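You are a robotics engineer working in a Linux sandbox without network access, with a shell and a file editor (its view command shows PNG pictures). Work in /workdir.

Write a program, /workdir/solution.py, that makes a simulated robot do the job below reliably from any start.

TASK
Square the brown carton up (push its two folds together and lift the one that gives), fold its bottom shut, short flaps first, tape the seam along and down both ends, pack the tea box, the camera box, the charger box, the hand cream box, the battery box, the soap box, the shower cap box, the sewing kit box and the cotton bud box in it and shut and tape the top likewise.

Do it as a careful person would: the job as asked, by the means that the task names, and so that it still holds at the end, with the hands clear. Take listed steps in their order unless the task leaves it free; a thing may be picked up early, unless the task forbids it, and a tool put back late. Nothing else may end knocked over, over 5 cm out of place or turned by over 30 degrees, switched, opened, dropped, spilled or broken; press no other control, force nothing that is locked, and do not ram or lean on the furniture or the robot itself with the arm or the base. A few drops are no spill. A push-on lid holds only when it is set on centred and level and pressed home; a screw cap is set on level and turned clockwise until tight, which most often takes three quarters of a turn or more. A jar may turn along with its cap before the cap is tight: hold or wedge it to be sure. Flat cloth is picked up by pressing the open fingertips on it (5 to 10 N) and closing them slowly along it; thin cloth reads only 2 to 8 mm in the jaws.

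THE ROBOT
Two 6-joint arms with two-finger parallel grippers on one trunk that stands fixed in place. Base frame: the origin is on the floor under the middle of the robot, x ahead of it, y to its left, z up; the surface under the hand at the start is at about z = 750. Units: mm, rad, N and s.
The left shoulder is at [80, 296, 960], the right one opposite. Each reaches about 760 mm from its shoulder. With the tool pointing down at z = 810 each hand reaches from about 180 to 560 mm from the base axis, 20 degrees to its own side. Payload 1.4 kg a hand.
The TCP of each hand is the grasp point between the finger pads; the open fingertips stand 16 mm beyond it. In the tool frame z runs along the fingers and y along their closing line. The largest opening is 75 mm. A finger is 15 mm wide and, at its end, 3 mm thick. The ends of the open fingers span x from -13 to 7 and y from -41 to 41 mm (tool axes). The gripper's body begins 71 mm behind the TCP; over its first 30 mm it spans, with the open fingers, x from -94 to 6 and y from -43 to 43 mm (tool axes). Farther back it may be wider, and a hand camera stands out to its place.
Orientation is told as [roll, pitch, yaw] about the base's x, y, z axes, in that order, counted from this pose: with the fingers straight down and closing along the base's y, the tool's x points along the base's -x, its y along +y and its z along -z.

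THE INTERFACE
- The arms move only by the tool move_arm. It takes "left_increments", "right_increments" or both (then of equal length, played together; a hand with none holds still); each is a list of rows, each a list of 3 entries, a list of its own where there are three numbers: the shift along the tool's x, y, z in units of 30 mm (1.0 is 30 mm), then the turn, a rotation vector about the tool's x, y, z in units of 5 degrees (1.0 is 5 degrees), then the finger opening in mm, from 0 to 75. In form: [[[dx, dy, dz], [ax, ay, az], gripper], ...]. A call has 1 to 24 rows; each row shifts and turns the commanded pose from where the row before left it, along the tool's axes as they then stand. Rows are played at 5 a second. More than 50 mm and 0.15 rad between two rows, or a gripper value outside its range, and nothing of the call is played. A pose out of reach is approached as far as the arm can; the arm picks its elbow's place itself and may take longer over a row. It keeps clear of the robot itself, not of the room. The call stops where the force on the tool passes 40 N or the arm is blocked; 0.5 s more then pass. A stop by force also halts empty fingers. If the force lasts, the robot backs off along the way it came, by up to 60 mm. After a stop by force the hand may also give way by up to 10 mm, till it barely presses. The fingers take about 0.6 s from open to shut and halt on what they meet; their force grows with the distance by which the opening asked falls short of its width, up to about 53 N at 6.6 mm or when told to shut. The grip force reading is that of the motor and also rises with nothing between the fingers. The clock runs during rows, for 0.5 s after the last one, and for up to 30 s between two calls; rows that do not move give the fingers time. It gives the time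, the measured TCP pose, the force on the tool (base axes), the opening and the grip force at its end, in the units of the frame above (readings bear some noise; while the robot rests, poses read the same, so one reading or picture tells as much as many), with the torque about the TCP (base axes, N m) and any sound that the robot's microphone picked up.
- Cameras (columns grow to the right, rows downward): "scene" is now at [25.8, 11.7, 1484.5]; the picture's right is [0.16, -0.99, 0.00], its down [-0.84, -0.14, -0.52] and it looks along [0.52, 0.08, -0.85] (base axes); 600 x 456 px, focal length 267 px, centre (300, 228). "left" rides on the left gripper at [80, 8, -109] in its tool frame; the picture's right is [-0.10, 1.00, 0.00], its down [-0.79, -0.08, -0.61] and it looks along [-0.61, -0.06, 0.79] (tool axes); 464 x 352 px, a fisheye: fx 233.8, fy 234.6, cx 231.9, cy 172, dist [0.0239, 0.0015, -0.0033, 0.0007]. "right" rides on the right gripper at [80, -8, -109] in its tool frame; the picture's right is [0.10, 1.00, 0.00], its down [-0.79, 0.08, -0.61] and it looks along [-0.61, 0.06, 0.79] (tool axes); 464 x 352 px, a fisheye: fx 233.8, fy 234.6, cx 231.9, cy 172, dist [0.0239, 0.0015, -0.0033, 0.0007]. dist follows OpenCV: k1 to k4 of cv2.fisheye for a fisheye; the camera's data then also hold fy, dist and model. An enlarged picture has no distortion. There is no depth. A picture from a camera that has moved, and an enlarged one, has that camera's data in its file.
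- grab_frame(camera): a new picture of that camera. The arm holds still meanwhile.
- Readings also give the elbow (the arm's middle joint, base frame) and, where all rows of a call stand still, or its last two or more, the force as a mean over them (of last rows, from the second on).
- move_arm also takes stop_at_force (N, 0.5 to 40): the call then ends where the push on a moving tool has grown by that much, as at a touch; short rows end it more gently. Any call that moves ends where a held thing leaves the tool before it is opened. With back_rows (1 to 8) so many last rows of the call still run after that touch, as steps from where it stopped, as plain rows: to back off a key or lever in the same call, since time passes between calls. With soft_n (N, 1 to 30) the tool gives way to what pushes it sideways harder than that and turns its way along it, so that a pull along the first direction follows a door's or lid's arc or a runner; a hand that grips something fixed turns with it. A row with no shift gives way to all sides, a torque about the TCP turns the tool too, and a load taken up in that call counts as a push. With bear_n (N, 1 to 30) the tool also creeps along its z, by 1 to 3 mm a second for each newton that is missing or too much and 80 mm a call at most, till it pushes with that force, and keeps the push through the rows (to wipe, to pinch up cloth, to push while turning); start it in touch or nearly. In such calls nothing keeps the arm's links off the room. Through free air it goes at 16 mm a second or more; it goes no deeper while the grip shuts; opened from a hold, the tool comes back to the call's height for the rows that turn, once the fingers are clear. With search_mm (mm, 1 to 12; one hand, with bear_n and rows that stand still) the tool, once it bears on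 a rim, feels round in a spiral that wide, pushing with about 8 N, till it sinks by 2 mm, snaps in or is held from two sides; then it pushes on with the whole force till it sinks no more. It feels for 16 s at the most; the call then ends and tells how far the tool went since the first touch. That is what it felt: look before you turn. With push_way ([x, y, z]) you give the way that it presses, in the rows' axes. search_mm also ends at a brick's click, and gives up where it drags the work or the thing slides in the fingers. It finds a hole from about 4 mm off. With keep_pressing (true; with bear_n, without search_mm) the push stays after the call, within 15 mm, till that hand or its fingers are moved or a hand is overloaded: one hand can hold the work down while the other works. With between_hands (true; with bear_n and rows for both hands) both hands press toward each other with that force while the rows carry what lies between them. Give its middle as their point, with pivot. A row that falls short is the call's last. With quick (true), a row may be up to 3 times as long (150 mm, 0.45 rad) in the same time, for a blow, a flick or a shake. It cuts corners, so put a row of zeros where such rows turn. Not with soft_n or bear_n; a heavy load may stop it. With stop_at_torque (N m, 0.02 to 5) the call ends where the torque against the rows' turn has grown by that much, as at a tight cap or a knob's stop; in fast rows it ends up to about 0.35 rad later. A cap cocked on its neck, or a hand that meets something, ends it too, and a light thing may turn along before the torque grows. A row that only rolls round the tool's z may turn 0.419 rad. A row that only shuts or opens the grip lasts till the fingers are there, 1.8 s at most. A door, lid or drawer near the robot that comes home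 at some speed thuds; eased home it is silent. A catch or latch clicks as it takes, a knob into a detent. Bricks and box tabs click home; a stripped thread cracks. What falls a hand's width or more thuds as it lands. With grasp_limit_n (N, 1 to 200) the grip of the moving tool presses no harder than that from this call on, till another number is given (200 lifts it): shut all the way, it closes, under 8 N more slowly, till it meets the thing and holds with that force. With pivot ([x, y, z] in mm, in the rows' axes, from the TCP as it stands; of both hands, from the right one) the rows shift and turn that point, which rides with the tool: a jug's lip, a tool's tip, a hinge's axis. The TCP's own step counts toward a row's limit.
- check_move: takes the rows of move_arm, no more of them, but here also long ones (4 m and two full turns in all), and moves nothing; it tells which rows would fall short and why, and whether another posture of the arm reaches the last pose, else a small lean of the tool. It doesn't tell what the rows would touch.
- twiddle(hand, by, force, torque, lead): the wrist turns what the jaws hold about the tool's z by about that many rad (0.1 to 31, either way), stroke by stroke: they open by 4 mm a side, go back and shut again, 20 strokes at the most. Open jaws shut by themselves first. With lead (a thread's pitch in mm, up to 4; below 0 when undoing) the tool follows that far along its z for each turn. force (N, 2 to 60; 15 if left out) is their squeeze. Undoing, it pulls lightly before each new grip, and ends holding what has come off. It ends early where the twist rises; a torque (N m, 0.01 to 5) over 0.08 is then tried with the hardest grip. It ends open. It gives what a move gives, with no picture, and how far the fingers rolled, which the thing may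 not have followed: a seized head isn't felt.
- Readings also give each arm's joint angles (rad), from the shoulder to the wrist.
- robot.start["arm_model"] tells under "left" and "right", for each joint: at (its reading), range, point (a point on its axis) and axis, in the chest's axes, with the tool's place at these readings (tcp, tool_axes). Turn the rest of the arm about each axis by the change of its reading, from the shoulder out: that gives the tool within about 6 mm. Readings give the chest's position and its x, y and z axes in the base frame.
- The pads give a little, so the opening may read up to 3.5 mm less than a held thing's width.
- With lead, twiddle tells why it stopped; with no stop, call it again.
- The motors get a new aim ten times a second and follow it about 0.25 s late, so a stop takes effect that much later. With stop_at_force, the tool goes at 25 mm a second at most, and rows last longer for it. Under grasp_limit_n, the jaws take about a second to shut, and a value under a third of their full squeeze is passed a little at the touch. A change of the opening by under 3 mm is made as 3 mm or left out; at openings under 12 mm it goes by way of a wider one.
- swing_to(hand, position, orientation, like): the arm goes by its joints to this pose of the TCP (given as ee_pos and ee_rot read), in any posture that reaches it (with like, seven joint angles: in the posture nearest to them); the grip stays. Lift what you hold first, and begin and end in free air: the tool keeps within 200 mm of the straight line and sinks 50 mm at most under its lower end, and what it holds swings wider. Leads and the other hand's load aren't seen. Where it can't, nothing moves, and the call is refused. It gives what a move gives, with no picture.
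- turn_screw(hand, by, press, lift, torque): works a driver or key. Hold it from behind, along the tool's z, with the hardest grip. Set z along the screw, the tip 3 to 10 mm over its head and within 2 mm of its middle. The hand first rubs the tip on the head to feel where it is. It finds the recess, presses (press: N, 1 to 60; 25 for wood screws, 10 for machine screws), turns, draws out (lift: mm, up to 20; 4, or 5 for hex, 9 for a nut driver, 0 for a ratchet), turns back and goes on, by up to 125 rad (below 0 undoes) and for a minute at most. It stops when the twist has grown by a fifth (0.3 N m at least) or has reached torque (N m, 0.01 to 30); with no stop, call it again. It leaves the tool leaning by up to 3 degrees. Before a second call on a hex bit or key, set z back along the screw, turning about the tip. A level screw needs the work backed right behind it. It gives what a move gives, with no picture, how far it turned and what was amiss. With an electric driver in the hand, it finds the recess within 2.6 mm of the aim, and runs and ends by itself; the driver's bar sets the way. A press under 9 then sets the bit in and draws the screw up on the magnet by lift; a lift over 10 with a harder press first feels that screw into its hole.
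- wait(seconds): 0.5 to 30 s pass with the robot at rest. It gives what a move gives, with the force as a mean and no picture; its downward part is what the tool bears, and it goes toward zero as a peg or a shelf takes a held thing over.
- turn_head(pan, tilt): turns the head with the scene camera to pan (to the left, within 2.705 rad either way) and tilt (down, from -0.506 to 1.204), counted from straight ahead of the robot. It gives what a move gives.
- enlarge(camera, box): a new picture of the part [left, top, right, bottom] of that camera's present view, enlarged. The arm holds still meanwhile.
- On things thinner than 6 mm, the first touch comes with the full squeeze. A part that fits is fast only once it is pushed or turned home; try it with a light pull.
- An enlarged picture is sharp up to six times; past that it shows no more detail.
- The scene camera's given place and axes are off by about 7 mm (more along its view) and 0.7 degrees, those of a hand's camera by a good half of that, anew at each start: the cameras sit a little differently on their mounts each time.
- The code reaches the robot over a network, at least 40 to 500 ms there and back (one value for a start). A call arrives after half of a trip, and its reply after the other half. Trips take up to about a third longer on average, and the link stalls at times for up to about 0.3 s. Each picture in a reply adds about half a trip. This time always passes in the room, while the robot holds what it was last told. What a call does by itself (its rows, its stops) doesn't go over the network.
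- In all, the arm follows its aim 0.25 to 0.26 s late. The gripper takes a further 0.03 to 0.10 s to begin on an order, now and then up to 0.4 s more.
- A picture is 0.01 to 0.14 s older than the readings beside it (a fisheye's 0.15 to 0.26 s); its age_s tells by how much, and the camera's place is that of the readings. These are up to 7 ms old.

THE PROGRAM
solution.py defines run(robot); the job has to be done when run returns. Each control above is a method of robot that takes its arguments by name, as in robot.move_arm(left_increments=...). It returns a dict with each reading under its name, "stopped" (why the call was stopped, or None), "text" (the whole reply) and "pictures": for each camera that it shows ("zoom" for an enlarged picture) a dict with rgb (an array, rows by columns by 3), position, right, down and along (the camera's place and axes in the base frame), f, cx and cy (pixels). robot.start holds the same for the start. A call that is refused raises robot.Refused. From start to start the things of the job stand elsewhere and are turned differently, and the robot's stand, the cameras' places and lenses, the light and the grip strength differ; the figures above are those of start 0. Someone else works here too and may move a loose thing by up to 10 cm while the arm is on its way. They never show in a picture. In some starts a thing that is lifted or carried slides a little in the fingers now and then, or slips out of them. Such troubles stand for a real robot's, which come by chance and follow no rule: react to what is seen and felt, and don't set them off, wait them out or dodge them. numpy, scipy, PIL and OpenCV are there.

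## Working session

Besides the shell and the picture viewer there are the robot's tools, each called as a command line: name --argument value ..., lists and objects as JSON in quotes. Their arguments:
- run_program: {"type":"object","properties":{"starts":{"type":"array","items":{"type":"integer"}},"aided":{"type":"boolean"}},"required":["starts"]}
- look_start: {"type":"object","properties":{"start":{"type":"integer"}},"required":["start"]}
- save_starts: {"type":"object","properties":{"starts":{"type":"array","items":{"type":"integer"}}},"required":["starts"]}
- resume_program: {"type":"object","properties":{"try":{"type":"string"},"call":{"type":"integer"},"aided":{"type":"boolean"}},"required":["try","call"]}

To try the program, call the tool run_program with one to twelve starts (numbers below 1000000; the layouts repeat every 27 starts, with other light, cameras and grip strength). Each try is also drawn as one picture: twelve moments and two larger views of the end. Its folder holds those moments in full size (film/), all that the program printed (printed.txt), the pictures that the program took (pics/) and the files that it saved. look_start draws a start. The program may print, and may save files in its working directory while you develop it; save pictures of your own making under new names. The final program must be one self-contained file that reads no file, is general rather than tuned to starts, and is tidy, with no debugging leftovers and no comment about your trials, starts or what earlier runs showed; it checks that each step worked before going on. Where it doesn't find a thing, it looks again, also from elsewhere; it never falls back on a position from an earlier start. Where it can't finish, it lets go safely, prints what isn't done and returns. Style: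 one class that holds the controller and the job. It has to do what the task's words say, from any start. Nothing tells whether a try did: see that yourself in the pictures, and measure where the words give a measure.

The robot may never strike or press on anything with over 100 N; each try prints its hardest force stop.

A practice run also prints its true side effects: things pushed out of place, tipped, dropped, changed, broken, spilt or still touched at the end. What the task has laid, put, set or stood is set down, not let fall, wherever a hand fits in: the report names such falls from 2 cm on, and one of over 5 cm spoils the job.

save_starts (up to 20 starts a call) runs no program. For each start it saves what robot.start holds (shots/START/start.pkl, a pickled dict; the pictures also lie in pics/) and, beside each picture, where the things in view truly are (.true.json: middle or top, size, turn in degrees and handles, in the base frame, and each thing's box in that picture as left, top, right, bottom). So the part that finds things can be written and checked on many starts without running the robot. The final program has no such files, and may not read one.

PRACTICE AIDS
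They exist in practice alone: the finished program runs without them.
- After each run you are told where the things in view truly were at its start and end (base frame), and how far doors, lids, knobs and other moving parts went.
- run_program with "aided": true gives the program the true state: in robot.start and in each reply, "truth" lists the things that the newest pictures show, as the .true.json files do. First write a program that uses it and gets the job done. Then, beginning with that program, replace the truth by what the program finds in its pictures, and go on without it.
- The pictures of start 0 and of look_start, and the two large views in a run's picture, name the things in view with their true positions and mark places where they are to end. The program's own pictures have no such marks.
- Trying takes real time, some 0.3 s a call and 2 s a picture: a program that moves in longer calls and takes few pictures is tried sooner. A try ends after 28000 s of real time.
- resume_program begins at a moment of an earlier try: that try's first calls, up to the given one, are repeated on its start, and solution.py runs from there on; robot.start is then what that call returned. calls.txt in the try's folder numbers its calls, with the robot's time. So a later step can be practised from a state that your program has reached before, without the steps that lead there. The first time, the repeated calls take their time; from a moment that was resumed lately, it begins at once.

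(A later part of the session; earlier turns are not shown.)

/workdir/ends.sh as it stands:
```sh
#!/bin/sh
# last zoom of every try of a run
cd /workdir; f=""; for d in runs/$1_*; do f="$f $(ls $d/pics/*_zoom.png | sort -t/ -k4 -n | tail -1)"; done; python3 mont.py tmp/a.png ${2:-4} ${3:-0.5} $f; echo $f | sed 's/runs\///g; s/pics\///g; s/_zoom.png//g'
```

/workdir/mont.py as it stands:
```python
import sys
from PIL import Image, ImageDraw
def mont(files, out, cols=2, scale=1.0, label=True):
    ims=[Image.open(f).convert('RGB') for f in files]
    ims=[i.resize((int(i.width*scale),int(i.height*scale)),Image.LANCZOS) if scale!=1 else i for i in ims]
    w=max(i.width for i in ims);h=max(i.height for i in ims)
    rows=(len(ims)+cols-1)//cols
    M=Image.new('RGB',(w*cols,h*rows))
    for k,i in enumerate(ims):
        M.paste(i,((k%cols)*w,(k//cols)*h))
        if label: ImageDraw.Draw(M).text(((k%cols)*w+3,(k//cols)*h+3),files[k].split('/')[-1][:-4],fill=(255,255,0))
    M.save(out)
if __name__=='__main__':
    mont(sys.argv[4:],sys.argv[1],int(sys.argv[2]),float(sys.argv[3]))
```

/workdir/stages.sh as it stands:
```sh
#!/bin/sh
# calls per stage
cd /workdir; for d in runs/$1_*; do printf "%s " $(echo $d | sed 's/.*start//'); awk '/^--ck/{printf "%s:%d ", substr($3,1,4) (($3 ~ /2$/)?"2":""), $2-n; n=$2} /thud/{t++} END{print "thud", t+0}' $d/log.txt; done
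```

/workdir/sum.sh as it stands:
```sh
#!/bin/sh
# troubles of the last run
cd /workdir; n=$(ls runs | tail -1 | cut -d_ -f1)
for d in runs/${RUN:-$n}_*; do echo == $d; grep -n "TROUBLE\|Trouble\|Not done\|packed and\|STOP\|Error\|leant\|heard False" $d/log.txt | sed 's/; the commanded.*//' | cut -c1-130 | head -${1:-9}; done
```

run_program --starts '[1053,1051,1063,1040,1041,1042,1043,1044,1045,1046,1048,1049]'

```text
start 1053: the program ran to its end; ended at 1217 s after 688 calls; force stops 0; side effects: none; picture: runs/154_start1053/film.png
truly, at the start (base frame, mm): brown carton middle [375.0, -38.0, 752.0], turned -78.0 degrees; tea box middle [364.0, 145.0, 773.0], turned -100.0 degrees; brown carton inside top [331.0, -47.0, 838.0], turned -78.0 degrees; camera box middle [471.0, 197.0, 772.0], turned -64.0 degrees; charger box middle [549.0, 111.0, 767.0], turned 169.0 degrees; hand cream box middle [350.0, 265.0, 768.0], turned 124.0 degrees; battery box middle [646.0, 132.0, 764.0], turned 36.0 degrees; soap box middle [647.0, 229.0, 762.0], turned 177.0 degrees; shower cap box middle [362.0, 346.0, 762.0], turned -168.0 degrees; sewing kit box middle [495.0, 290.0, 760.0], turned 75.0 degrees; cotton bud box middle [628.0, -119.0, 761.0], turned -148.0 degrees; brown carton left bottom flap middle [279.0, -22.0, 759.0], turned to 0.0 degrees (shut 90.0, open 0.0); brown carton front bottom flap middle [283.0, -57.0, 752.0], turned to 0.0 degrees (shut 90.0, open 0.0); brown carton left wall middle [367.0, -4.0, 759.0], turned to 2.0 degrees (shut 90.0, open 0.0); brown carton back bottom flap middle [317.0, -223.0, 762.0], turned to 0.0 degrees (shut 90.0, open 0.0); brown carton back wall middle [409.0, -205.0, 762.0], turned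 to 178.0 degrees (shut 90.0, open 0.0)
truly, at the end (base frame, mm): brown carton middle [531.0, -102.0, 802.0], turned -58.0 degrees; brown carton back top flap middle [424.0, -176.0, 853.0], turned to 90.2 degrees (shut 90.0, open 0.0); brown carton back wall middle [387.0, -199.0, 802.0], turned to 92.0 degrees (shut 90.0, open 0.0); brown carton right top flap middle [500.0, -218.0, 849.0], turned to 90.0 degrees (shut 90.0, open 0.0); brown carton right wall middle [524.0, -254.0, 802.0], turned to 88.0 degrees (shut 90.0, open 0.0); brown carton left top flap middle [419.0, -83.0, 849.0], turned to 90.0 degrees (shut 90.0, open 0.0); brown carton front top flap middle [495.0, -125.0, 853.0], turned to 90.3 degrees (shut 90.0, open 0.0); blue tape gun middle [552.0, -359.0, 779.0], turned 1.0 degrees; brown carton left wall middle [395.0, -47.0, 802.0], turned to 88.0 degrees (shut 90.0, open 0.0)
truly, parts that move: brown carton left bottom flap turns from 90 (shut) to 0 (open) degrees: 0 at the start, -1.9 to 110.4 on the way, 89.7 at the end; brown carton front bottom flap turns from 90 (shut) to 0 (open) degrees: 0 at the start, -1.5 to 90.3 on the way, 90.1 at the end; brown carton left wall turns from 90 (shut) to 0 (open) degrees: 2 at the start, 2 to 122.8 on the way, 88 at the end; brown carton back bottom flap turns from 90 (shut) to 0 (open) degrees: 0 at the start, -0.2 to 90.3 on the way, 90 at the end; brown carton back wall turns from 90 (shut) to 0 (open) degrees: 178 at the start, 57.2 to 178 on the way, 92 at the end; brown carton back top flap turns from 90 (shut) to 0 (open) degrees: 0 at the start, -9.3 to 90.3 on the way, 90.2 at the end; brown carton left top flap turns from 90 (shut) to 0 (open) degrees: 0 at the start, -38.7 to 101.3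 on the way, 90 at the end; brown carton front top flap turns from 90 (shut) to 0 (open) degrees: 0 at the start, -1.2 to 90.3 on the way, 90.3 at the end

start 1051: the program ran to its end; ended at 1212 s after 663 calls; force stops 0; side effects: none; picture: runs/154_start1051/film.png
truly, at the start (base frame, mm): brown carton middle [330.0, 36.0, 752.0], turned -92.0 degrees; tea box middle [360.0, 404.0, 773.0], turned 20.0 degrees; brown carton inside top [285.0, 37.0, 838.0], turned -92.0 degrees; camera box middle [540.0, 139.0, 772.0], turned 159.0 degrees; charger box middle [299.0, 236.0, 767.0], turned 112.0 degrees; hand cream box middle [437.0, 200.0, 768.0], turned -50.0 degrees; battery box middle [600.0, -40.0, 764.0], turned 23.0 degrees; soap box middle [502.0, 405.0, 762.0], turned -55.0 degrees; shower cap box middle [542.0, 232.0, 762.0], turned -24.0 degrees; sewing kit box middle [462.0, 317.0, 760.0], turned -41.0 degrees; cotton bud box middle [544.0, -159.0, 761.0], turned 104.0 degrees; brown carton back bottom flap middle [231.0, -131.0, 762.0], turned to 0.0 degrees (shut 90.0, open 0.0); brown carton back wall middle [325.0, -134.0, 762.0], turned to 178.0 degrees (shut 90.0, open 0.0); brown carton front bottom flap middle [236.0, 38.0, 752.0], turned to 0.0 degrees (shut 90.0, open 0.0); brown carton left bottom flap middle [241.0, 73.0, 759.0], turned to 0.0 degrees (shut 90.0, open 0.0); brown carton left wall middle [331.0, 71.0, 759.0], turned to 2.0 degrees (shut 90.0, open 0.0)
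truly, at the end (base frame, mm): brown carton middle [522.0, -69.0, 802.0], turned -57.0 degrees; brown carton back top flap middle [416.0, -146.0, 853.0], turned to 89.8 degrees (shut 90.0, open 0.0); blue tape gun middle [400.0, -341.0, 779.0], turned 15.0 degrees; brown carton back wall middle [379.0, -169.0, 802.0], turned to 92.2 degrees (shut 90.0, open 0.0); brown carton right top flap middle [492.0, -186.0, 849.0], turned to 90.0 degrees (shut 90.0, open 0.0); brown carton right wall middle [517.0, -221.0, 802.0], turned to 87.8 degrees (shut 90.0, open 0.0); brown carton front top flap middle [485.0, -93.0, 853.0], turned to 90.3 degrees (shut 90.0, open 0.0); brown carton left top flap middle [409.0, -52.0, 849.0], turned to 90.0 degrees (shut 90.0, open 0.0); brown carton left wall middle [384.0, -17.0, 802.0], turned to 87.8 degrees (shut 90.0, open 0.0)
truly, parts that move: brown carton back bottom flap turns from 90 (shut) to 0 (open) degrees: 0 at the start, -0.7 to 90.3 on the way, 90 at the end; brown carton back wall turns from 90 (shut) to 0 (open) degrees: 178 at the start, 57.7 to 178 on the way, 92.2 at the end; brown carton front bottom flap turns from 90 (shut) to 0 (open) degrees: 0 at the start, -1.7 to 89.9 on the way, 89.9 at the end; brown carton left bottom flap turns from 90 (shut) to 0 (open) degrees: 0 at the start, -3 to 104.5 on the way, 89.7 at the end; brown carton left wall turns from 90 (shut) to 0 (open) degrees: 2 at the start, 2 to 122.3 on the way, 87.8 at the end; brown carton back top flap turns from 90 (shut) to 0 (open) degrees: 0 at the start, -7.3 to 89.8 on the way, 89.8 at the end; brown carton left top flap turns from 90 (shut) to 0 (open) degrees: 0 at the start, -42.7 to 101.1 on the way, 90 at the end; brown carton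 front top flap turns from 90 (shut) to 0 (open) degrees: 0 at the start, -1 to 90.3 on the way, 90.3 at the end

start 1063: the program ran to its end; ended at 1507 s after 806 calls; force stops 0; side effects: none; picture: runs/154_start1063/film.png
truly, at the start (base frame, mm): tea box middle [403.0, 135.0, 773.0], turned 112.0 degrees; brown carton inside top [482.0, -99.0, 838.0], turned -107.0 degrees; camera box middle [529.0, 211.0, 772.0], turned -148.0 degrees; charger box middle [496.0, 83.0, 767.0], turned -84.0 degrees; hand cream box middle [636.0, 192.0, 768.0], turned 23.0 degrees; battery box middle [759.0, -95.0, 764.0], turned -129.0 degrees; soap box middle [411.0, 292.0, 762.0], turned 92.0 degrees; shower cap box middle [617.0, 82.0, 762.0], turned 98.0 degrees; sewing kit box middle [697.0, 114.0, 760.0], turned -166.0 degrees; cotton bud box middle [735.0, -188.0, 761.0], turned 53.0 degrees; brown carton back bottom flap middle [386.0, -247.0, 762.0], turned to 0.0 degrees (shut 90.0, open 0.0); brown carton front bottom flap middle [434.0, -84.0, 752.0], turned to 0.0 degrees (shut 90.0, open 0.0); brown carton left bottom flap middle [448.0, -52.0, 759.0], turned to 0.0 degrees (shut 90.0, open 0.0); brown carton right bottom flap middle [379.0, -282.0, 755.0], turned to -0.0 degrees (shut 90.0, open 0.0); brown carton back wall middle [476.0, -274.0, 762.0], turned to 178.0 degrees (shut 90.0, open 0.0); brown carton left wall middle [534.0, -78.0, 759.0], turned to 2.0 degrees (shut 90.0, open 0.0)
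truly, at the end (base frame, mm): brown carton middle [524.0, -98.0, 802.0], turned -58.0 degrees; brown carton back top flap middle [417.0, -173.0, 853.0], turned to 89.9 degrees (shut 90.0, open 0.0); brown carton back wall middle [380.0, -196.0, 802.0], turned to 92.1 degrees (shut 90.0, open 0.0); brown carton right top flap middle [493.0, -214.0, 849.0], turned to 90.0 degrees (shut 90.0, open 0.0); brown carton right wall middle [517.0, -250.0, 802.0], turned to 87.9 degrees (shut 90.0, open 0.0); brown carton left top flap middle [411.0, -80.0, 849.0], turned to 90.0 degrees (shut 90.0, open 0.0); brown carton front top flap middle [487.0, -121.0, 853.0], turned to 90.3 degrees (shut 90.0, open 0.0); brown carton left wall middle [387.0, -44.0, 802.0], turned to 87.9 degrees (shut 90.0, open 0.0)
truly, parts that move: brown carton back bottom flap turns from 90 (shut) to 0 (open) degrees: 0 at the start, 0 to 90.3 on the way, 90 at the end; brown carton front bottom flap turns from 90 (shut) to 0 (open) degrees: 0 at the start, -1.5 to 90.2 on the way, 90 at the end; brown carton left bottom flap turns from 90 (shut) to 0 (open) degrees: 0 at the start, -2.1 to 106.3 on the way, 89.7 at the end; brown carton right bottom flap turns from 90 (shut) to 0 (open) degrees: -0 at the start, -0.7 to 90 on the way, 89.7 at the end; brown carton back wall turns from 90 (shut) to 0 (open) degrees: 178 at the start, 57.9 to 178 on the way, 92.1 at the end; brown carton left wall turns from 90 (shut) to 0 (open) degrees: 2 at the start, 2 to 122.1 on the way, 87.9 at the end; brown carton back top flap turns from 90 (shut) to 0 (open) degrees: 0 at the start, -8.1 to 89.9 on the way, 89.9 at the end; brown carton left top flap turns from 90 (shut) to 0 (open) degrees: 0 at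 the start, -39.9 to 101.3 on the way, 90 at the end

start 1040: the program ran to its end; ended at 1482 s after 783 calls; force stops 0; side effects: none; picture: runs/154_start1040/film.png
truly, at the start (base frame, mm): tea box middle [363.0, 315.0, 773.0], turned 84.0 degrees; brown carton inside top [370.0, 12.0, 838.0], turned -100.0 degrees; camera box middle [443.0, 364.0, 772.0], turned 76.0 degrees; charger box middle [278.0, 334.0, 767.0], turned 1.0 degrees; hand cream box middle [618.0, 69.0, 768.0], turned -92.0 degrees; battery box middle [572.0, 181.0, 764.0], turned 122.0 degrees; soap box middle [355.0, 195.0, 762.0], turned -134.0 degrees; shower cap box middle [615.0, -88.0, 762.0], turned -18.0 degrees; sewing kit box middle [501.0, 260.0, 760.0], turned 177.0 degrees; cotton bud box middle [607.0, -196.0, 761.0], turned -65.0 degrees; brown carton left bottom flap middle [331.0, 54.0, 759.0], turned to 0.0 degrees (shut 90.0, open 0.0); blue tape gun middle [481.0, -404.0, 779.0], turned 24.0 degrees; brown carton front bottom flap middle [321.0, 20.0, 752.0], turned to 0.0 degrees (shut 90.0, open 0.0); brown carton left wall middle [420.0, 38.0, 759.0], turned to 2.0 degrees (shut 90.0, open 0.0); brown carton right bottom flap middle [290.0, -183.0, 755.0], turned to -0.0 degrees (shut 90.0, open 0.0); brown carton right wall middle [378.0, -198.0, 755.0], turned to 2.0 degrees (shut 90.0, open 0.0)
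truly, at the end (base frame, mm): brown carton middle [524.0, -108.0, 802.0], turned -58.0 degrees; brown carton back top flap middle [417.0, -182.0, 853.0], turned to 90.0 degrees (shut 90.0, open 0.0); brown carton back wall middle [380.0, -205.0, 802.0], turned to 92.2 degrees (shut 90.0, open 0.0); brown carton right top flap middle [492.0, -224.0, 849.0], turned to 90.0 degrees (shut 90.0, open 0.0); brown carton right wall middle [516.0, -260.0, 802.0], turned to 87.8 degrees (shut 90.0, open 0.0); brown carton left top flap middle [411.0, -89.0, 849.0], turned to 90.0 degrees (shut 90.0, open 0.0); brown carton front top flap middle [487.0, -131.0, 853.0], turned to 90.3 degrees (shut 90.0, open 0.0); blue tape gun middle [487.0, -405.0, 779.0], turned 24.0 degrees; brown carton left wall middle [387.0, -53.0, 802.0], turned to 87.8 degrees (shut 90.0, open 0.0)
truly, parts that move: brown carton left bottom flap turns from 90 (shut) to 0 (open) degrees: 0 at the start, -2.8 to 106.2 on the way, 89.7 at the end; brown carton front bottom flap turns from 90 (shut) to 0 (open) degrees: 0 at the start, -2.9 to 90.3 on the way, 90 at the end; brown carton left wall turns from 90 (shut) to 0 (open) degrees: 2 at the start, 2 to 123 on the way, 87.8 at the end; brown carton right bottom flap turns from 90 (shut) to 0 (open) degrees: -0 at the start, -1 to 90 on the way, 89.7 at the end; brown carton right wall turns from 90 (shut) to 0 (open) degrees: 2 at the start, 2 to 89 on the way, 87.8 at the end; brown carton back wall turns from 90 (shut) to 0 (open) degrees: 178 at the start, 57 to 178 on the way, 92.2 at the end; brown carton back bottom flap turns from 90 (shut) to 0 (open) degrees: 0 at the start, 0 to 90.3 on the way, 90 at the end; brown carton back top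 flap turns from 90 (shut) to 0 (open) degrees: 0 at the start, -10.1 to 90 on the way, 90 at the end

start 1041: the program ran to its end; ended at 1292 s after 759 calls; force stops 4, the hardest at 53 N; side effects: none; picture: runs/154_start1041/film.png
truly, at the start (base frame, mm): brown carton middle [420.0, -10.0, 752.0], turned -90.0 degrees; tea box middle [327.0, 301.0, 773.0], turned -72.0 degrees; brown carton inside top [375.0, -10.0, 838.0], turned -90.0 degrees; camera box middle [403.0, 324.0, 772.0], turned -98.0 degrees; charger box middle [562.0, 194.0, 767.0], turned 129.0 degrees; hand cream box middle [585.0, 312.0, 768.0], turned -150.0 degrees; battery box middle [656.0, 132.0, 764.0], turned 98.0 degrees; soap box middle [320.0, 180.0, 762.0], turned -93.0 degrees; shower cap box middle [397.0, 166.0, 762.0], turned 23.0 degrees; sewing kit box middle [488.0, 339.0, 760.0], turned -134.0 degrees; cotton bud box middle [652.0, -198.0, 761.0], turned -147.0 degrees; brown carton front bottom flap middle [326.0, -10.0, 752.0], turned to 0.0 degrees (shut 90.0, open 0.0); brown carton left bottom flap middle [330.0, 25.0, 759.0], turned to 0.0 degrees (shut 90.0, open 0.0); brown carton back bottom flap middle [326.0, -180.0, 762.0], turned to 0.0 degrees (shut 90.0, open 0.0); brown carton left wall middle [420.0, 25.0, 759.0], turned to 2.0 degrees (shut 90.0, open 0.0); brown carton back wall middle [420.0, -180.0, 762.0], turned to 178.0 degrees (shut 90.0, open 0.0)
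truly, at the end (base frame, mm): brown carton middle [527.0, -103.0, 802.0], turned -58.0 degrees; brown carton back top flap middle [419.0, -177.0, 853.0], turned to 89.4 degrees (shut 90.0, open 0.0); brown carton back wall middle [382.0, -199.0, 802.0], turned to 92.2 degrees (shut 90.0, open 0.0); brown carton right top flap middle [494.0, -219.0, 849.0], turned to 90.0 degrees (shut 90.0, open 0.0); blue tape gun middle [456.0, -418.0, 779.0], turned 3.0 degrees; brown carton right wall middle [518.0, -255.0, 802.0], turned to 87.8 degrees (shut 90.0, open 0.0); brown carton front top flap middle [490.0, -126.0, 853.0], turned to 90.3 degrees (shut 90.0, open 0.0); brown carton left top flap middle [414.0, -83.0, 849.0], turned to 90.0 degrees (shut 90.0, open 0.0); brown carton left wall middle [390.0, -48.0, 802.0], turned to 87.8 degrees (shut 90.0, open 0.0)
truly, parts that move: brown carton front bottom flap turns from 90 (shut) to 0 (open) degrees: 0 at the start, -1.5 to 89.6 on the way, 89.5 at the end; brown carton left bottom flap turns from 90 (shut) to 0 (open) degrees: 0 at the start, -2.3 to 101.4 on the way, 89.7 at the end; brown carton back bottom flap turns from 90 (shut) to 0 (open) degrees: 0 at the start, 0 to 90.3 on the way, 90 at the end; brown carton left wall turns from 90 (shut) to 0 (open) degrees: 2 at the start, 2 to 94.8 on the way, 87.8 at the end; brown carton back wall turns from 90 (shut) to 0 (open) degrees: 178 at the start, 55.2 to 178 on the way, 92.2 at the end; brown carton back top flap turns from 90 (shut) to 0 (open) degrees: 0 at the start, -5.5 to 89.5 on the way, 89.4 at the end; brown carton left top flap turns from 90 (shut) to 0 (open) degrees: 0 at the start, -38.9 to 100.9 on the way, 90 at the end; brown carton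 front top flap turns from 90 (shut) to 0 (open) degrees: 0 at the start, -0.8 to 90.3 on the way, 90.3 at the end

start 1042: the program ran to its end; ended at 1592 s after 732 calls; force stops 0; side effects: none; picture: runs/154_start1042/film.png
truly, at the start (base frame, mm): tea box middle [373.0, 373.0, 773.0], turned -89.0 degrees; brown carton inside top [425.0, -10.0, 838.0], turned -90.0 degrees; camera box middle [375.0, 250.0, 772.0], turned -80.0 degrees; charger box middle [551.0, 303.0, 767.0], turned -11.0 degrees; hand cream box middle [717.0, 136.0, 768.0], turned -120.0 degrees; battery box middle [652.0, -204.0, 764.0], turned 109.0 degrees; soap box middle [382.0, 156.0, 762.0], turned -43.0 degrees; shower cap box middle [687.0, 2.0, 762.0], turned -43.0 degrees; sewing kit box middle [645.0, 179.0, 760.0], turned 84.0 degrees; cotton bud box middle [667.0, -90.0, 761.0], turned 59.0 degrees; brown carton back bottom flap middle [376.0, -180.0, 762.0], turned to 0.0 degrees (shut 90.0, open 0.0); brown carton front bottom flap middle [376.0, -10.0, 752.0], turned to 0.0 degrees (shut 90.0, open 0.0); brown carton left bottom flap middle [380.0, 25.0, 759.0], turned to 0.0 degrees (shut 90.0, open 0.0); brown carton back wall middle [470.0, -180.0, 762.0], turned to 178.0 degrees (shut 90.0, open 0.0); brown carton left wall middle [470.0, 25.0, 759.0], turned to 2.0 degrees (shut 90.0, open 0.0); brown carton back top flap middle [564.0, -180.0, 762.0], turned to 0.0 degrees (shut 90.0, open 0.0)
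truly, at the end (base frame, mm): brown carton middle [532.0, -116.0, 802.0], turned -61.0 degrees; brown carton back top flap middle [420.0, -184.0, 853.0], turned to 89.7 degrees (shut 90.0, open 0.0); brown carton back wall middle [382.0, -205.0, 802.0], turned to 92.2 degrees (shut 90.0, open 0.0); brown carton right top flap middle [493.0, -230.0, 849.0], turned to 89.9 degrees (shut 90.0, open 0.0); brown carton right wall middle [515.0, -267.0, 802.0], turned to 87.8 degrees (shut 90.0, open 0.0); brown carton front top flap middle [494.0, -137.0, 853.0], turned to 90.2 degrees (shut 90.0, open 0.0); brown carton left top flap middle [420.0, -91.0, 849.0], turned to 89.9 degrees (shut 90.0, open 0.0); blue tape gun middle [494.0, -404.0, 779.0], turned -2.0 degrees; brown carton left wall middle [398.0, -54.0, 802.0], turned to 87.8 degrees (shut 90.0, open 0.0)
truly, parts that move: brown carton back bottom flap turns from 90 (shut) to 0 (open) degrees: 0 at the start, -2.1 to 90.3 on the way, 90 at the end; brown carton front bottom flap turns from 90 (shut) to 0 (open) degrees: 0 at the start, -1.5 to 90.3 on the way, 90.1 at the end; brown carton left bottom flap turns from 90 (shut) to 0 (open) degrees: 0 at the start, -3.1 to 109.8 on the way, 89.7 at the end; brown carton back wall turns from 90 (shut) to 0 (open) degrees: 178 at the start, 58.5 to 178 on the way, 92.2 at the end; brown carton left wall turns from 90 (shut) to 0 (open) degrees: 2 at the start, 2 to 121.5 on the way, 87.8 at the end; brown carton back top flap turns from 90 (shut) to 0 (open) degrees: 0 at the start, -8.5 to 89.7 on the way, 89.7 at the end; brown carton left top flap turns from 90 (shut) to 0 (open) degrees: 0 at the start, -40.8 to 101.4 on the way, 89.9 at the end; brown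 carton front top flap turns from 90 (shut) to 0 (open) degrees: 0 at the start, -1 to 90.3 on the way, 90.2 at the end

start 1043: the program ran to its end; ended at 1199 s after 672 calls; force stops 0; side effects: none; picture: runs/154_start1043/film.png
truly, at the start (base frame, mm): brown carton middle [327.0, -76.0, 752.0], turned -77.0 degrees; tea box middle [428.0, 352.0, 773.0], turned -170.0 degrees; brown carton inside top [283.0, -86.0, 838.0], turned -77.0 degrees; camera box middle [628.0, 203.0, 772.0], turned 87.0 degrees; charger box middle [351.0, 131.0, 767.0], turned 56.0 degrees; hand cream box middle [359.0, 213.0, 768.0], turned -2.0 degrees; battery box middle [556.0, -54.0, 764.0], turned 4.0 degrees; soap box middle [258.0, 203.0, 762.0], turned -45.0 degrees; shower cap box middle [583.0, 97.0, 762.0], turned -104.0 degrees; sewing kit box middle [502.0, 259.0, 760.0], turned 20.0 degrees; cotton bud box middle [570.0, -213.0, 761.0], turned -101.0 degrees; brown carton left bottom flap middle [231.0, -61.0, 759.0], turned to 0.0 degrees (shut 90.0, open 0.0); brown carton left wall middle [319.0, -41.0, 759.0], turned to 2.0 degrees (shut 90.0, open 0.0); brown carton front bottom flap middle [235.0, -96.0, 752.0], turned to 0.0 degrees (shut 90.0, open 0.0); brown carton left top flap middle [407.0, -21.0, 759.0], turned to 0.0 degrees (shut 90.0, open 0.0); brown carton front top flap middle [418.0, -55.0, 752.0], turned to 0.0 degrees (shut 90.0, open 0.0)
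truly, at the end (base frame, mm): brown carton middle [536.0, -110.0, 802.0], turned -59.0 degrees; brown carton back top flap middle [428.0, -182.0, 853.0], turned to 90.2 degrees (shut 90.0, open 0.0); brown carton back wall middle [391.0, -205.0, 802.0], turned to 92.1 degrees (shut 90.0, open 0.0); brown carton right top flap middle [503.0, -225.0, 849.0], turned to 90.0 degrees (shut 90.0, open 0.0); brown carton right wall middle [527.0, -261.0, 802.0], turned to 87.9 degrees (shut 90.0, open 0.0); brown carton left top flap middle [424.0, -89.0, 849.0], turned to 90.0 degrees (shut 90.0, open 0.0); brown carton front top flap middle [499.0, -132.0, 853.0], turned to 90.3 degrees (shut 90.0, open 0.0); blue tape gun middle [515.0, -469.0, 779.0], turned 2.0 degrees; brown carton left wall middle [400.0, -53.0, 802.0], turned to 87.9 degrees (shut 90.0, open 0.0)
truly, parts that move: brown carton left bottom flap turns from 90 (shut) to 0 (open) degrees: 0 at the start, -2.2 to 104.2 on the way, 89.7 at the end; brown carton left wall turns from 90 (shut) to 0 (open) degrees: 2 at the start, 2 to 92.6 on the way, 87.9 at the end; brown carton front bottom flap turns from 90 (shut) to 0 (open) degrees: 0 at the start, -1.5 to 90 on the way, 89.9 at the end; brown carton left top flap turns from 90 (shut) to 0 (open) degrees: 0 at the start, -40.4 to 101.1 on the way, 90 at the end; brown carton front top flap turns from 90 (shut) to 0 (open) degrees: 0 at the start, -1.2 to 90.3 on the way, 90.3 at the end; brown carton back bottom flap turns from 90 (shut) to 0 (open) degrees: 0 at the start, -1.5 to 90.3 on the way, 90 at the end; brown carton back wall turns from 90 (shut) to 0 (open) degrees: 178 at the start, 59.9 to 178 on the way, 92.1 at the end; brown carton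 back top flap turns from 90 (shut) to 0 (open) degrees: 0 at the start, -9.5 to 90.2 on the way, 90.2 at the end

start 1044: the program ran to its end; ended at 1600 s after 816 calls; force stops 0; side effects: none; picture: runs/154_start1044/film.png
truly, at the start (base frame, mm): brown carton middle [439.0, -119.0, 752.0], turned -83.0 degrees; tea box middle [591.0, 178.0, 773.0], turned -53.0 degrees; brown carton inside top [395.0, -125.0, 838.0], turned -83.0 degrees; camera box middle [490.0, 66.0, 772.0], turned -126.0 degrees; charger box middle [603.0, 279.0, 767.0], turned -104.0 degrees; hand cream box middle [393.0, 282.0, 768.0], turned -67.0 degrees; battery box middle [748.0, 44.0, 764.0], turned -121.0 degrees; soap box middle [389.0, 100.0, 762.0], turned -180.0 degrees; shower cap box middle [646.0, -296.0, 762.0], turned 79.0 degrees; sewing kit box middle [626.0, -37.0, 760.0], turned 120.0 degrees; cotton bud box middle [711.0, -141.0, 761.0], turned 52.0 degrees; brown carton left bottom flap middle [345.0, -96.0, 759.0], turned to 0.0 degrees (shut 90.0, open 0.0); brown carton front bottom flap middle [346.0, -131.0, 752.0], turned to 0.0 degrees (shut 90.0, open 0.0); brown carton left wall middle [434.0, -84.0, 759.0], turned to 2.0 degrees (shut 90.0, open 0.0); brown carton back bottom flap middle [368.0, -300.0, 762.0], turned to 0.0 degrees (shut 90.0, open 0.0); brown carton back wall middle [461.0, -287.0, 762.0], turned to 178.0 degrees (shut 90.0, open 0.0)
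truly, at the end (base frame, mm): brown carton middle [536.0, -111.0, 802.0], turned -59.0 degrees; brown carton back top flap middle [428.0, -184.0, 853.0], turned to 90.2 degrees (shut 90.0, open 0.0); brown carton back wall middle [391.0, -207.0, 802.0], turned to 92.0 degrees (shut 90.0, open 0.0); brown carton right top flap middle [503.0, -227.0, 849.0], turned to 90.0 degrees (shut 90.0, open 0.0); brown carton right wall middle [527.0, -263.0, 802.0], turned to 88.0 degrees (shut 90.0, open 0.0); brown carton left top flap middle [424.0, -91.0, 849.0], turned to 90.0 degrees (shut 90.0, open 0.0); brown carton front top flap middle [499.0, -134.0, 853.0], turned to 90.3 degrees (shut 90.0, open 0.0); brown carton left wall middle [400.0, -55.0, 802.0], turned to 88.0 degrees (shut 90.0, open 0.0)
truly, parts that move: brown carton left bottom flap turns from 90 (shut) to 0 (open) degrees: 0 at the start, -1.8 to 102.7 on the way, 89.7 at the end; brown carton front bottom flap turns from 90 (shut) to 0 (open) degrees: 0 at the start, -1.5 to 90.3 on the way, 90 at the end; brown carton left wall turns from 90 (shut) to 0 (open) degrees: 2 at the start, 2 to 120.2 on the way, 88 at the end; brown carton back bottom flap turns from 90 (shut) to 0 (open) degrees: 0 at the start, 0 to 90.3 on the way, 90 at the end; brown carton back wall turns from 90 (shut) to 0 (open) degrees: 178 at the start, 59.8 to 178 on the way, 92 at the end; brown carton back top flap turns from 90 (shut) to 0 (open) degrees: 0 at the start, -8.3 to 90.3 on the way, 90.2 at the end; brown carton left top flap turns from 90 (shut) to 0 (open) degrees: 0 at the start, -39.6 to 101.3 on the way, 90 at the end; brown carton front top flap turns from 90 (shut) to 0 (open) degrees: 0 at the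 start, -1.3 to 90.3 on the way, 90.3 at the end

start 1045: the program ran to its end; ended at 1230 s after 693 calls; force stops 1, the hardest at 40 N; side effects: none; picture: runs/154_start1045/film.png
truly, at the start (base frame, mm): brown carton middle [426.0, -73.0, 752.0], turned -102.0 degrees; tea box middle [424.0, 325.0, 773.0], turned 48.0 degrees; brown carton inside top [382.0, -64.0, 838.0], turned -102.0 degrees; camera box middle [494.0, 185.0, 772.0], turned 45.0 degrees; charger box middle [689.0, 220.0, 767.0], turned 2.0 degrees; hand cream box middle [286.0, 196.0, 768.0], turned -35.0 degrees; battery box middle [604.0, -171.0, 764.0], turned -89.0 degrees; soap box middle [407.0, 166.0, 762.0], turned -72.0 degrees; shower cap box middle [610.0, 88.0, 762.0], turned -48.0 degrees; sewing kit box middle [330.0, 377.0, 760.0], turned -116.0 degrees; cotton bud box middle [625.0, -44.0, 761.0], turned 80.0 degrees; brown carton front bottom flap middle [334.0, -54.0, 752.0], turned to 0.0 degrees (shut 90.0, open 0.0); brown carton left bottom flap middle [345.0, -20.0, 759.0], turned to 0.0 degrees (shut 90.0, open 0.0); brown carton back bottom flap middle [299.0, -220.0, 762.0], turned to 0.0 degrees (shut 90.0, open 0.0); brown carton left wall middle [433.0, -39.0, 759.0], turned to 2.0 degrees (shut 90.0, open 0.0); brown carton back wall middle [391.0, -240.0, 762.0], turned to 178.0 degrees (shut 90.0, open 0.0)
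truly, at the end (base frame, mm): brown carton middle [529.0, -110.0, 802.0], turned -58.0 degrees; brown carton back top flap middle [420.0, -182.0, 853.0], turned to 90.2 degrees (shut 90.0, open 0.0); brown carton back wall middle [383.0, -205.0, 802.0], turned to 91.5 degrees (shut 90.0, open 0.0); brown carton right top flap middle [497.0, -225.0, 849.0], turned to 90.0 degrees (shut 90.0, open 0.0); brown carton right wall middle [520.0, -261.0, 802.0], turned to 88.5 degrees (shut 90.0, open 0.0); brown carton left top flap middle [416.0, -90.0, 849.0], turned to 90.0 degrees (shut 90.0, open 0.0); brown carton front top flap middle [492.0, -132.0, 853.0], turned to 90.3 degrees (shut 90.0, open 0.0); brown carton left wall middle [392.0, -54.0, 802.0], turned to 88.5 degrees (shut 90.0, open 0.0); blue tape gun middle [556.0, -428.0, 779.0], turned -12.0 degrees
truly, parts that move: brown carton front bottom flap turns from 90 (shut) to 0 (open) degrees: 0 at the start, -1.5 to 90.1 on the way, 90 at the end; brown carton left bottom flap turns from 90 (shut) to 0 (open) degrees: 0 at the start, -2.3 to 99.9 on the way, 89.7 at the end; brown carton back bottom flap turns from 90 (shut) to 0 (open) degrees: 0 at the start, -0.5 to 90.3 on the way, 90 at the end; brown carton left wall turns from 90 (shut) to 0 (open) degrees: 2 at the start, 2 to 122.2 on the way, 88.5 at the end; brown carton back wall turns from 90 (shut) to 0 (open) degrees: 178 at the start, 57.8 to 178 on the way, 91.5 at the end; brown carton back top flap turns from 90 (shut) to 0 (open) degrees: 0 at the start, -6.5 to 90.3 on the way, 90.2 at the end; brown carton left top flap turns from 90 (shut) to 0 (open) degrees: 0 at the start, -38.9 to 100.2 on the way, 90 at the end; brown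 carton front top flap turns from 90 (shut) to 0 (open) degrees: 0 at the start, -1.2 to 90.3 on the way, 90.3 at the end

start 1046: the program ran to its end; ended at 1268 s after 697 calls; force stops 0; side effects: none; picture: runs/154_start1046/film.png
truly, at the start (base frame, mm): tea box middle [369.0, 317.0, 773.0], turned 101.0 degrees; brown carton inside top [425.0, -10.0, 838.0], turned -90.0 degrees; camera box middle [476.0, 261.0, 772.0], turned -2.0 degrees; charger box middle [333.0, 227.0, 767.0], turned 172.0 degrees; hand cream box middle [350.0, 153.0, 768.0], turned 179.0 degrees; battery box middle [676.0, 197.0, 764.0], turned 39.0 degrees; soap box middle [585.0, 326.0, 762.0], turned 136.0 degrees; shower cap box middle [690.0, 93.0, 762.0], turned -116.0 degrees; sewing kit box middle [689.0, -19.0, 760.0], turned -143.0 degrees; cotton bud box middle [696.0, -194.0, 761.0], turned 53.0 degrees; brown carton front bottom flap middle [376.0, -10.0, 752.0], turned to 0.0 degrees (shut 90.0, open 0.0); brown carton left bottom flap middle [380.0, 25.0, 759.0], turned to 0.0 degrees (shut 90.0, open 0.0); brown carton back bottom flap middle [376.0, -180.0, 762.0], turned to 0.0 degrees (shut 90.0, open 0.0); brown carton left wall middle [470.0, 25.0, 759.0], turned to 2.0 degrees (shut 90.0, open 0.0); brown carton back wall middle [470.0, -180.0, 762.0], turned to 178.0 degrees (shut 90.0, open 0.0); brown carton left top flap middle [560.0, 25.0, 759.0], turned to 0.0 degrees (shut 90.0, open 0.0)
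truly, at the end (base frame, mm): brown carton middle [517.0, -101.0, 802.0], turned -57.0 degrees; brown carton back top flap middle [410.0, -175.0, 853.0], turned to 90.0 degrees (shut 90.0, open 0.0); brown carton back wall middle [374.0, -198.0, 802.0], turned to 91.8 degrees (shut 90.0, open 0.0); brown carton right top flap middle [487.0, -216.0, 849.0], turned to 90.0 degrees (shut 90.0, open 0.0); brown carton right wall middle [511.0, -252.0, 802.0], turned to 88.2 degrees (shut 90.0, open 0.0); brown carton left top flap middle [404.0, -83.0, 849.0], turned to 90.0 degrees (shut 90.0, open 0.0); brown carton front top flap middle [481.0, -124.0, 853.0], turned to 90.3 degrees (shut 90.0, open 0.0); blue tape gun middle [499.0, -408.0, 779.0], turned 2.0 degrees; brown carton left wall middle [380.0, -47.0, 802.0], turned to 88.2 degrees (shut 90.0, open 0.0)
truly, parts that move: brown carton front bottom flap turns from 90 (shut) to 0 (open) degrees: 0 at the start, -1.5 to 90.3 on the way, 90.1 at the end; brown carton left bottom flap turns from 90 (shut) to 0 (open) degrees: 0 at the start, -2.8 to 106.8 on the way, 89.7 at the end; brown carton back bottom flap turns from 90 (shut) to 0 (open) degrees: 0 at the start, 0 to 90.3 on the way, 90 at the end; brown carton left wall turns from 90 (shut) to 0 (open) degrees: 2 at the start, 2 to 123.5 on the way, 88.2 at the end; brown carton back wall turns from 90 (shut) to 0 (open) degrees: 178 at the start, 56.5 to 178 on the way, 91.8 at the end; brown carton left top flap turns from 90 (shut) to 0 (open) degrees: 0 at the start, -40.1 to 101.1 on the way, 90 at the end; brown carton back top flap turns from 90 (shut) to 0 (open) degrees: 0 at the start, -8.6 to 90.1 on the way, 90 at the end; brown carton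 front top flap turns from 90 (shut) to 0 (open) degrees: 0 at the start, -1.3 to 90.3 on the way, 90.3 at the end

start 1048: the program ran to its end; ended at 1300 s after 724 calls; force stops 1, the hardest at 40 N; side effects: none; picture: runs/154_start1048/film.png
truly, at the start (base frame, mm): brown carton middle [385.0, -122.0, 752.0], turned -80.0 degrees; tea box middle [367.0, 273.0, 773.0], turned -62.0 degrees; brown carton inside top [341.0, -129.0, 838.0], turned -80.0 degrees; camera box middle [404.0, 179.0, 772.0], turned -91.0 degrees; charger box middle [556.0, 131.0, 767.0], turned -167.0 degrees; hand cream box middle [624.0, 40.0, 768.0], turned -41.0 degrees; battery box middle [633.0, -158.0, 764.0], turned 13.0 degrees; soap box middle [508.0, 275.0, 762.0], turned 23.0 degrees; shower cap box middle [505.0, 48.0, 762.0], turned -38.0 degrees; sewing kit box middle [679.0, 161.0, 760.0], turned -157.0 degrees; cotton bud box middle [649.0, -322.0, 761.0], turned 80.0 degrees; brown carton front bottom flap middle [293.0, -137.0, 752.0], turned to 0.0 degrees (shut 90.0, open 0.0); brown carton left bottom flap middle [291.0, -102.0, 759.0], turned to 0.0 degrees (shut 90.0, open 0.0); brown carton left wall middle [379.0, -87.0, 759.0], turned to 2.0 degrees (shut 90.0, open 0.0); brown carton back bottom flap middle [321.0, -305.0, 762.0], turned to 0.0 degrees (shut 90.0, open 0.0); brown carton back wall middle [414.0, -289.0, 762.0], turned to 178.0 degrees (shut 90.0, open 0.0)
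truly, at the end (base frame, mm): brown carton middle [523.0, -97.0, 802.0], turned -58.0 degrees; brown carton back top flap middle [415.0, -170.0, 853.0], turned to 90.2 degrees (shut 90.0, open 0.0); brown carton back wall middle [379.0, -193.0, 802.0], turned to 91.8 degrees (shut 90.0, open 0.0); brown carton right top flap middle [492.0, -212.0, 849.0], turned to 90.0 degrees (shut 90.0, open 0.0); brown carton right wall middle [516.0, -248.0, 802.0], turned to 88.2 degrees (shut 90.0, open 0.0); brown carton front top flap middle [487.0, -120.0, 853.0], turned to 90.3 degrees (shut 90.0, open 0.0); brown carton left top flap middle [410.0, -78.0, 849.0], turned to 90.0 degrees (shut 90.0, open 0.0); blue tape gun middle [481.0, -488.0, 779.0], turned 6.0 degrees; brown carton left wall middle [386.0, -42.0, 802.0], turned to 88.2 degrees (shut 90.0, open 0.0)
truly, parts that move: brown carton front bottom flap turns from 90 (shut) to 0 (open) degrees: 0 at the start, -1.5 to 90.3 on the way, 90 at the end; brown carton left bottom flap turns from 90 (shut) to 0 (open) degrees: 0 at the start, -1.8 to 108 on the way, 89.7 at the end; brown carton left wall turns from 90 (shut) to 0 (open) degrees: 2 at the start, 2 to 122.5 on the way, 88.2 at the end; brown carton back bottom flap turns from 90 (shut) to 0 (open) degrees: 0 at the start, 0 to 90.3 on the way, 90 at the end; brown carton back wall turns from 90 (shut) to 0 (open) degrees: 178 at the start, 57.5 to 178 on the way, 91.8 at the end; brown carton back top flap turns from 90 (shut) to 0 (open) degrees: 0 at the start, -8.8 to 90.3 on the way, 90.2 at the end; brown carton left top flap turns from 90 (shut) to 0 (open) degrees: 0 at the start, -39.5 to 101.1 on the way, 90 at the end; brown carton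 front top flap turns from 90 (shut) to 0 (open) degrees: 0 at the start, -0.9 to 90.3 on the way, 90.3 at the end

start 1049: the program ran to its end; ended at 1317 s after 698 calls; force stops 2, the hardest at 40 N; side effects: none; picture: runs/154_start1049/film.png
truly, at the start (base frame, mm): brown carton middle [365.0, -62.0, 752.0], turned -86.0 degrees; tea box middle [263.0, 210.0, 773.0], turned 19.0 degrees; brown carton inside top [321.0, -65.0, 838.0], turned -86.0 degrees; camera box middle [354.0, 284.0, 772.0], turned -94.0 degrees; charger box middle [435.0, 162.0, 767.0], turned 4.0 degrees; hand cream box middle [285.0, 132.0, 768.0], turned -176.0 degrees; battery box middle [565.0, 28.0, 764.0], turned 29.0 degrees; soap box middle [557.0, 275.0, 762.0], turned -168.0 degrees; shower cap box middle [457.0, 301.0, 762.0], turned -171.0 degrees; sewing kit box middle [356.0, 389.0, 760.0], turned -2.0 degrees; cotton bud box middle [569.0, -251.0, 761.0], turned -42.0 degrees; brown carton left bottom flap middle [273.0, -33.0, 759.0], turned to 0.0 degrees (shut 90.0, open 0.0); brown carton front bottom flap middle [272.0, -68.0, 752.0], turned to 0.0 degrees (shut 90.0, open 0.0); brown carton left wall middle [363.0, -27.0, 759.0], turned to 2.0 degrees (shut 90.0, open 0.0); brown carton back bottom flap middle [283.0, -237.0, 762.0], turned to 0.0 degrees (shut 90.0, open 0.0); brown carton back wall middle [376.0, -231.0, 762.0], turned to 178.0 degrees (shut 90.0, open 0.0)
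truly, at the end (base frame, mm): brown carton middle [533.0, -126.0, 802.0], turned -62.0 degrees; brown carton back top flap middle [420.0, -192.0, 853.0], turned to 90.2 degrees (shut 90.0, open 0.0); brown carton back wall middle [382.0, -212.0, 802.0], turned to 91.6 degrees (shut 90.0, open 0.0); brown carton right top flap middle [493.0, -239.0, 849.0], turned to 90.0 degrees (shut 90.0, open 0.0); blue tape gun middle [400.0, -432.0, 779.0], turned -3.0 degrees; brown carton right wall middle [515.0, -277.0, 802.0], turned to 88.4 degrees (shut 90.0, open 0.0); brown carton left top flap middle [421.0, -99.0, 849.0], turned to 90.0 degrees (shut 90.0, open 0.0); brown carton front top flap middle [495.0, -147.0, 853.0], turned to 90.3 degrees (shut 90.0, open 0.0); brown carton left wall middle [400.0, -62.0, 802.0], turned to 88.4 degrees (shut 90.0, open 0.0)
truly, parts that move: brown carton left bottom flap turns from 90 (shut) to 0 (open) degrees: 0 at the start, -3.3 to 110.4 on the way, 89.7 at the end; brown carton front bottom flap turns from 90 (shut) to 0 (open) degrees: 0 at the start, -1.5 to 90.3 on the way, 90.1 at the end; brown carton left wall turns from 90 (shut) to 0 (open) degrees: 2 at the start, 2 to 118.5 on the way, 88.4 at the end; brown carton back bottom flap turns from 90 (shut) to 0 (open) degrees: 0 at the start, -1.5 to 90.3 on the way, 90 at the end; brown carton back wall turns from 90 (shut) to 0 (open) degrees: 178 at the start, 61.5 to 178 on the way, 91.6 at the end; brown carton back top flap turns from 90 (shut) to 0 (open) degrees: 0 at the start, -11.1 to 90.3 on the way, 90.2 at the end; brown carton left top flap turns from 90 (shut) to 0 (open) degrees: 0 at the start, -40.3 to 101.4 on the way, 90 at the end; brown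 carton front top flap turns from 90 (shut) to 0 (open) degrees: 0 at the start, -1.5 to 90.3 on the way, 90.3 at the end
```

```bash
cd /workdir && cp -r src tmp/src_154 && RUN=154 ./sum.sh 2>&1 | cut -c1-260 | head -70; ./stages.sh 154 | cut -c1-220; ./ends.sh 154
```

```text
== runs/154_start1040
43:TROUBLE 268 <lambda>:2204 close:1711 fold_short_flaps:1427 check_folds:1432
44:Trouble: the left flap is not shut
145:The carton is packed and taped.
== runs/154_start1041
26:STOP 145 stopped in row 5 (right hand): the force on the tool passed its limit at 40 N (the readings are from after the
79:STOP 408 stopped in row 1 (left hand): the force on the tool passed its limit at 49 N (the readings are from after the 
80:TROUBLE 408 pack:2156 pick:1970 settle:797 move:671 play:744 halt:759
81:Trouble: stopped in row 1 (left hand): the force on the tool passed its limit at 49 N (the readings are from after the stop)
85:STOP 430 stopped in row 1 (left hand): the force on the tool passed its limit at 53 N (the readings are from after the 
86:TROUBLE 430 pack:2156 pick:1970 settle:797 move:671 play:744 halt:759
87:Trouble: stopped in row 1 (left hand): the force on the tool passed its limit at 53 N (the readings are from after the stop)
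91:STOP 452 stopped in row 1 (left hand): the force on the tool passed its limit at 49 N (the readings are from after the 
92:TROUBLE 452 pack:2156 pick:1970 settle:797 move:671 play:744 halt:759
== runs/154_start1042
137:The carton is packed and taped.
== runs/154_start1043
130:The carton is packed and taped.
== runs/154_start1044
148:The carton is packed and taped.
== runs/154_start1045
29:STOP 188 stopped in row 5 (right hand): the force on the tool passed its limit at 40 N (the readings are from after the
41:TEXT 244 the right forearm leant on something, up to 7 N
132:The carton is packed and taped.
== runs/154_start1046
129:The carton is packed and taped.
== runs/154_start1048
27:STOP 199 stopped in row 5 (right hand): the force on the tool passed its limit at 40 N (the readings are from after the
44:STOP 285 stopped in row 7 (right hand): the held thing left the tool
131:The carton is packed and taped.
== runs/154_start1049
124:STOP 656 stopped in row 5 (right hand): the force on the tool passed its limit at 40 N (the readings are from after the
125:TROUBLE 656 <lambda>:2211 shift_gun:1151 grasp_gun:1134 move:671 play:744 halt:759
126:Trouble: stopped in row 5 (right hand): the force on the tool passed its limit at 40 N (the readings are from after the stop)
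129:STOP 676 stopped in row 3 (right hand): the force on the tool passed its limit at 40 N (the readings are from after the
130:TROUBLE 676 <lambda>:2211 shift_gun:1154 release:1079 move:671 play:744 halt:759
131:Trouble: stopped in row 3 (right hand): the force on the tool passed its limit at 40 N (the readings are from after the stop)
135:The carton is packed and taped.
== runs/154_start1051
36:TEXT 216 the right forearm leant on something, up to 6 N
126:The carton is packed and taped.
== runs/154_start1053
129:The carton is packed and taped.
== runs/154_start1063
148:The carton is packed and taped.
1040 stoc:27 gun:15 clea:167 lyin:23 stan:10 crea:15 shor:36 long:26 tape:48 upri:34 spla:5 pack:240 move:17 crea2:15 shor2:13 long2:26 tape2:47 thud 0
1041 stoc:27 gun:15 clea:82 lyin:34 stan:12 crea:15 shor:11 long:26 tape:49 upri:27 spla:5 pack:273 move:16 crea2:18 shor2:11 long2:28 gun22:30 tape2:58 thud 0
1042 stoc:27 gun:15 clea:154 lyin:23 stan:10 crea:16 shor:11 long:26 tape:54 upri:30 spla:5 pack:219 move:16 crea2:16 shor2:14 long2:29 tape2:48 thud 0
1043 stoc:27 gun:15 clea:94 lyin:29 stan:10 crea:18 shor:11 long:26 tape:48 upri:27 spla:5 pack:223 move:14 crea2:16 shor2:11 long2:26 tape2:50 thud 0
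1044 stoc:27 gun:19 clea:190 lyin:23 stan:10 crea:16 shor:11 long:26 tape:50 upri:28 spla:5 pack:269 move:13 crea2:16 shor2:13 long2:26 tape2:51 thud 0
1045 stoc:27 gun:15 clea:128 lyin:31 stan:12 crea:16 shor:11 long:26 tape:50 upri:27 spla:5 pack:199 move:14 crea2:15 shor2:11 long2:26 tape2:49 thud 0
1046 stoc:27 gun:15 clea:124 lyin:22 stan:12 crea:16 shor:11 long:26 tape:52 upri:29 spla:5 pack:219 move:14 crea2:16 shor2:12 long2:27 tape2:50 thud 0
1048 stoc:27 gun:15 clea:144 lyin:26 stan:10 crea:18 shor:11 long:26 tape:57 upri:27 spla:5 pack:221 move:14 crea2:15 shor2:11 long2:26 tape2:51 thud 0
1049 stoc:27 gun:15 clea:81 lyin:31 stan:10 crea:16 shor:11 long:26 tape:50 upri:28 spla:5 pack:234 move:16 crea2:16 shor2:11 long2:26 tape2:47 thud 0
1051 stoc:27 gun:16 clea:95 lyin:34 stan:12 crea:17 shor:11 long:26 tape:50 upri:30 spla:5 pack:196 move:17 crea2:16 shor2:13 long2:28 tape2:51 thud 0
1053 stoc:27 gun:18 clea:95 lyin:31 stan:10 crea:16 shor:11 long:26 tape:48 upri:30 spla:5 pack:231 move:14 crea2:16 shor2:14 long2:26 tape2:48 thud 0
1063 stoc:27 gun:21 clea:163 lyin:25 stan:10 crea:16 shor:12 long:26 tape:47 upri:28 spla:5 pack:287 move:15 crea2:15 shor2:11 long2:26 tape2:49 thud 0
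154_start1040/826 154_start1041/796 154_start1042/776 154_start1043/708 154_start1044/858 154_start1045/720 154_start1046/736 154_start1048/763 154_start1049/747 154_start1051/702 154_start1053/723 154_start1063/844
```

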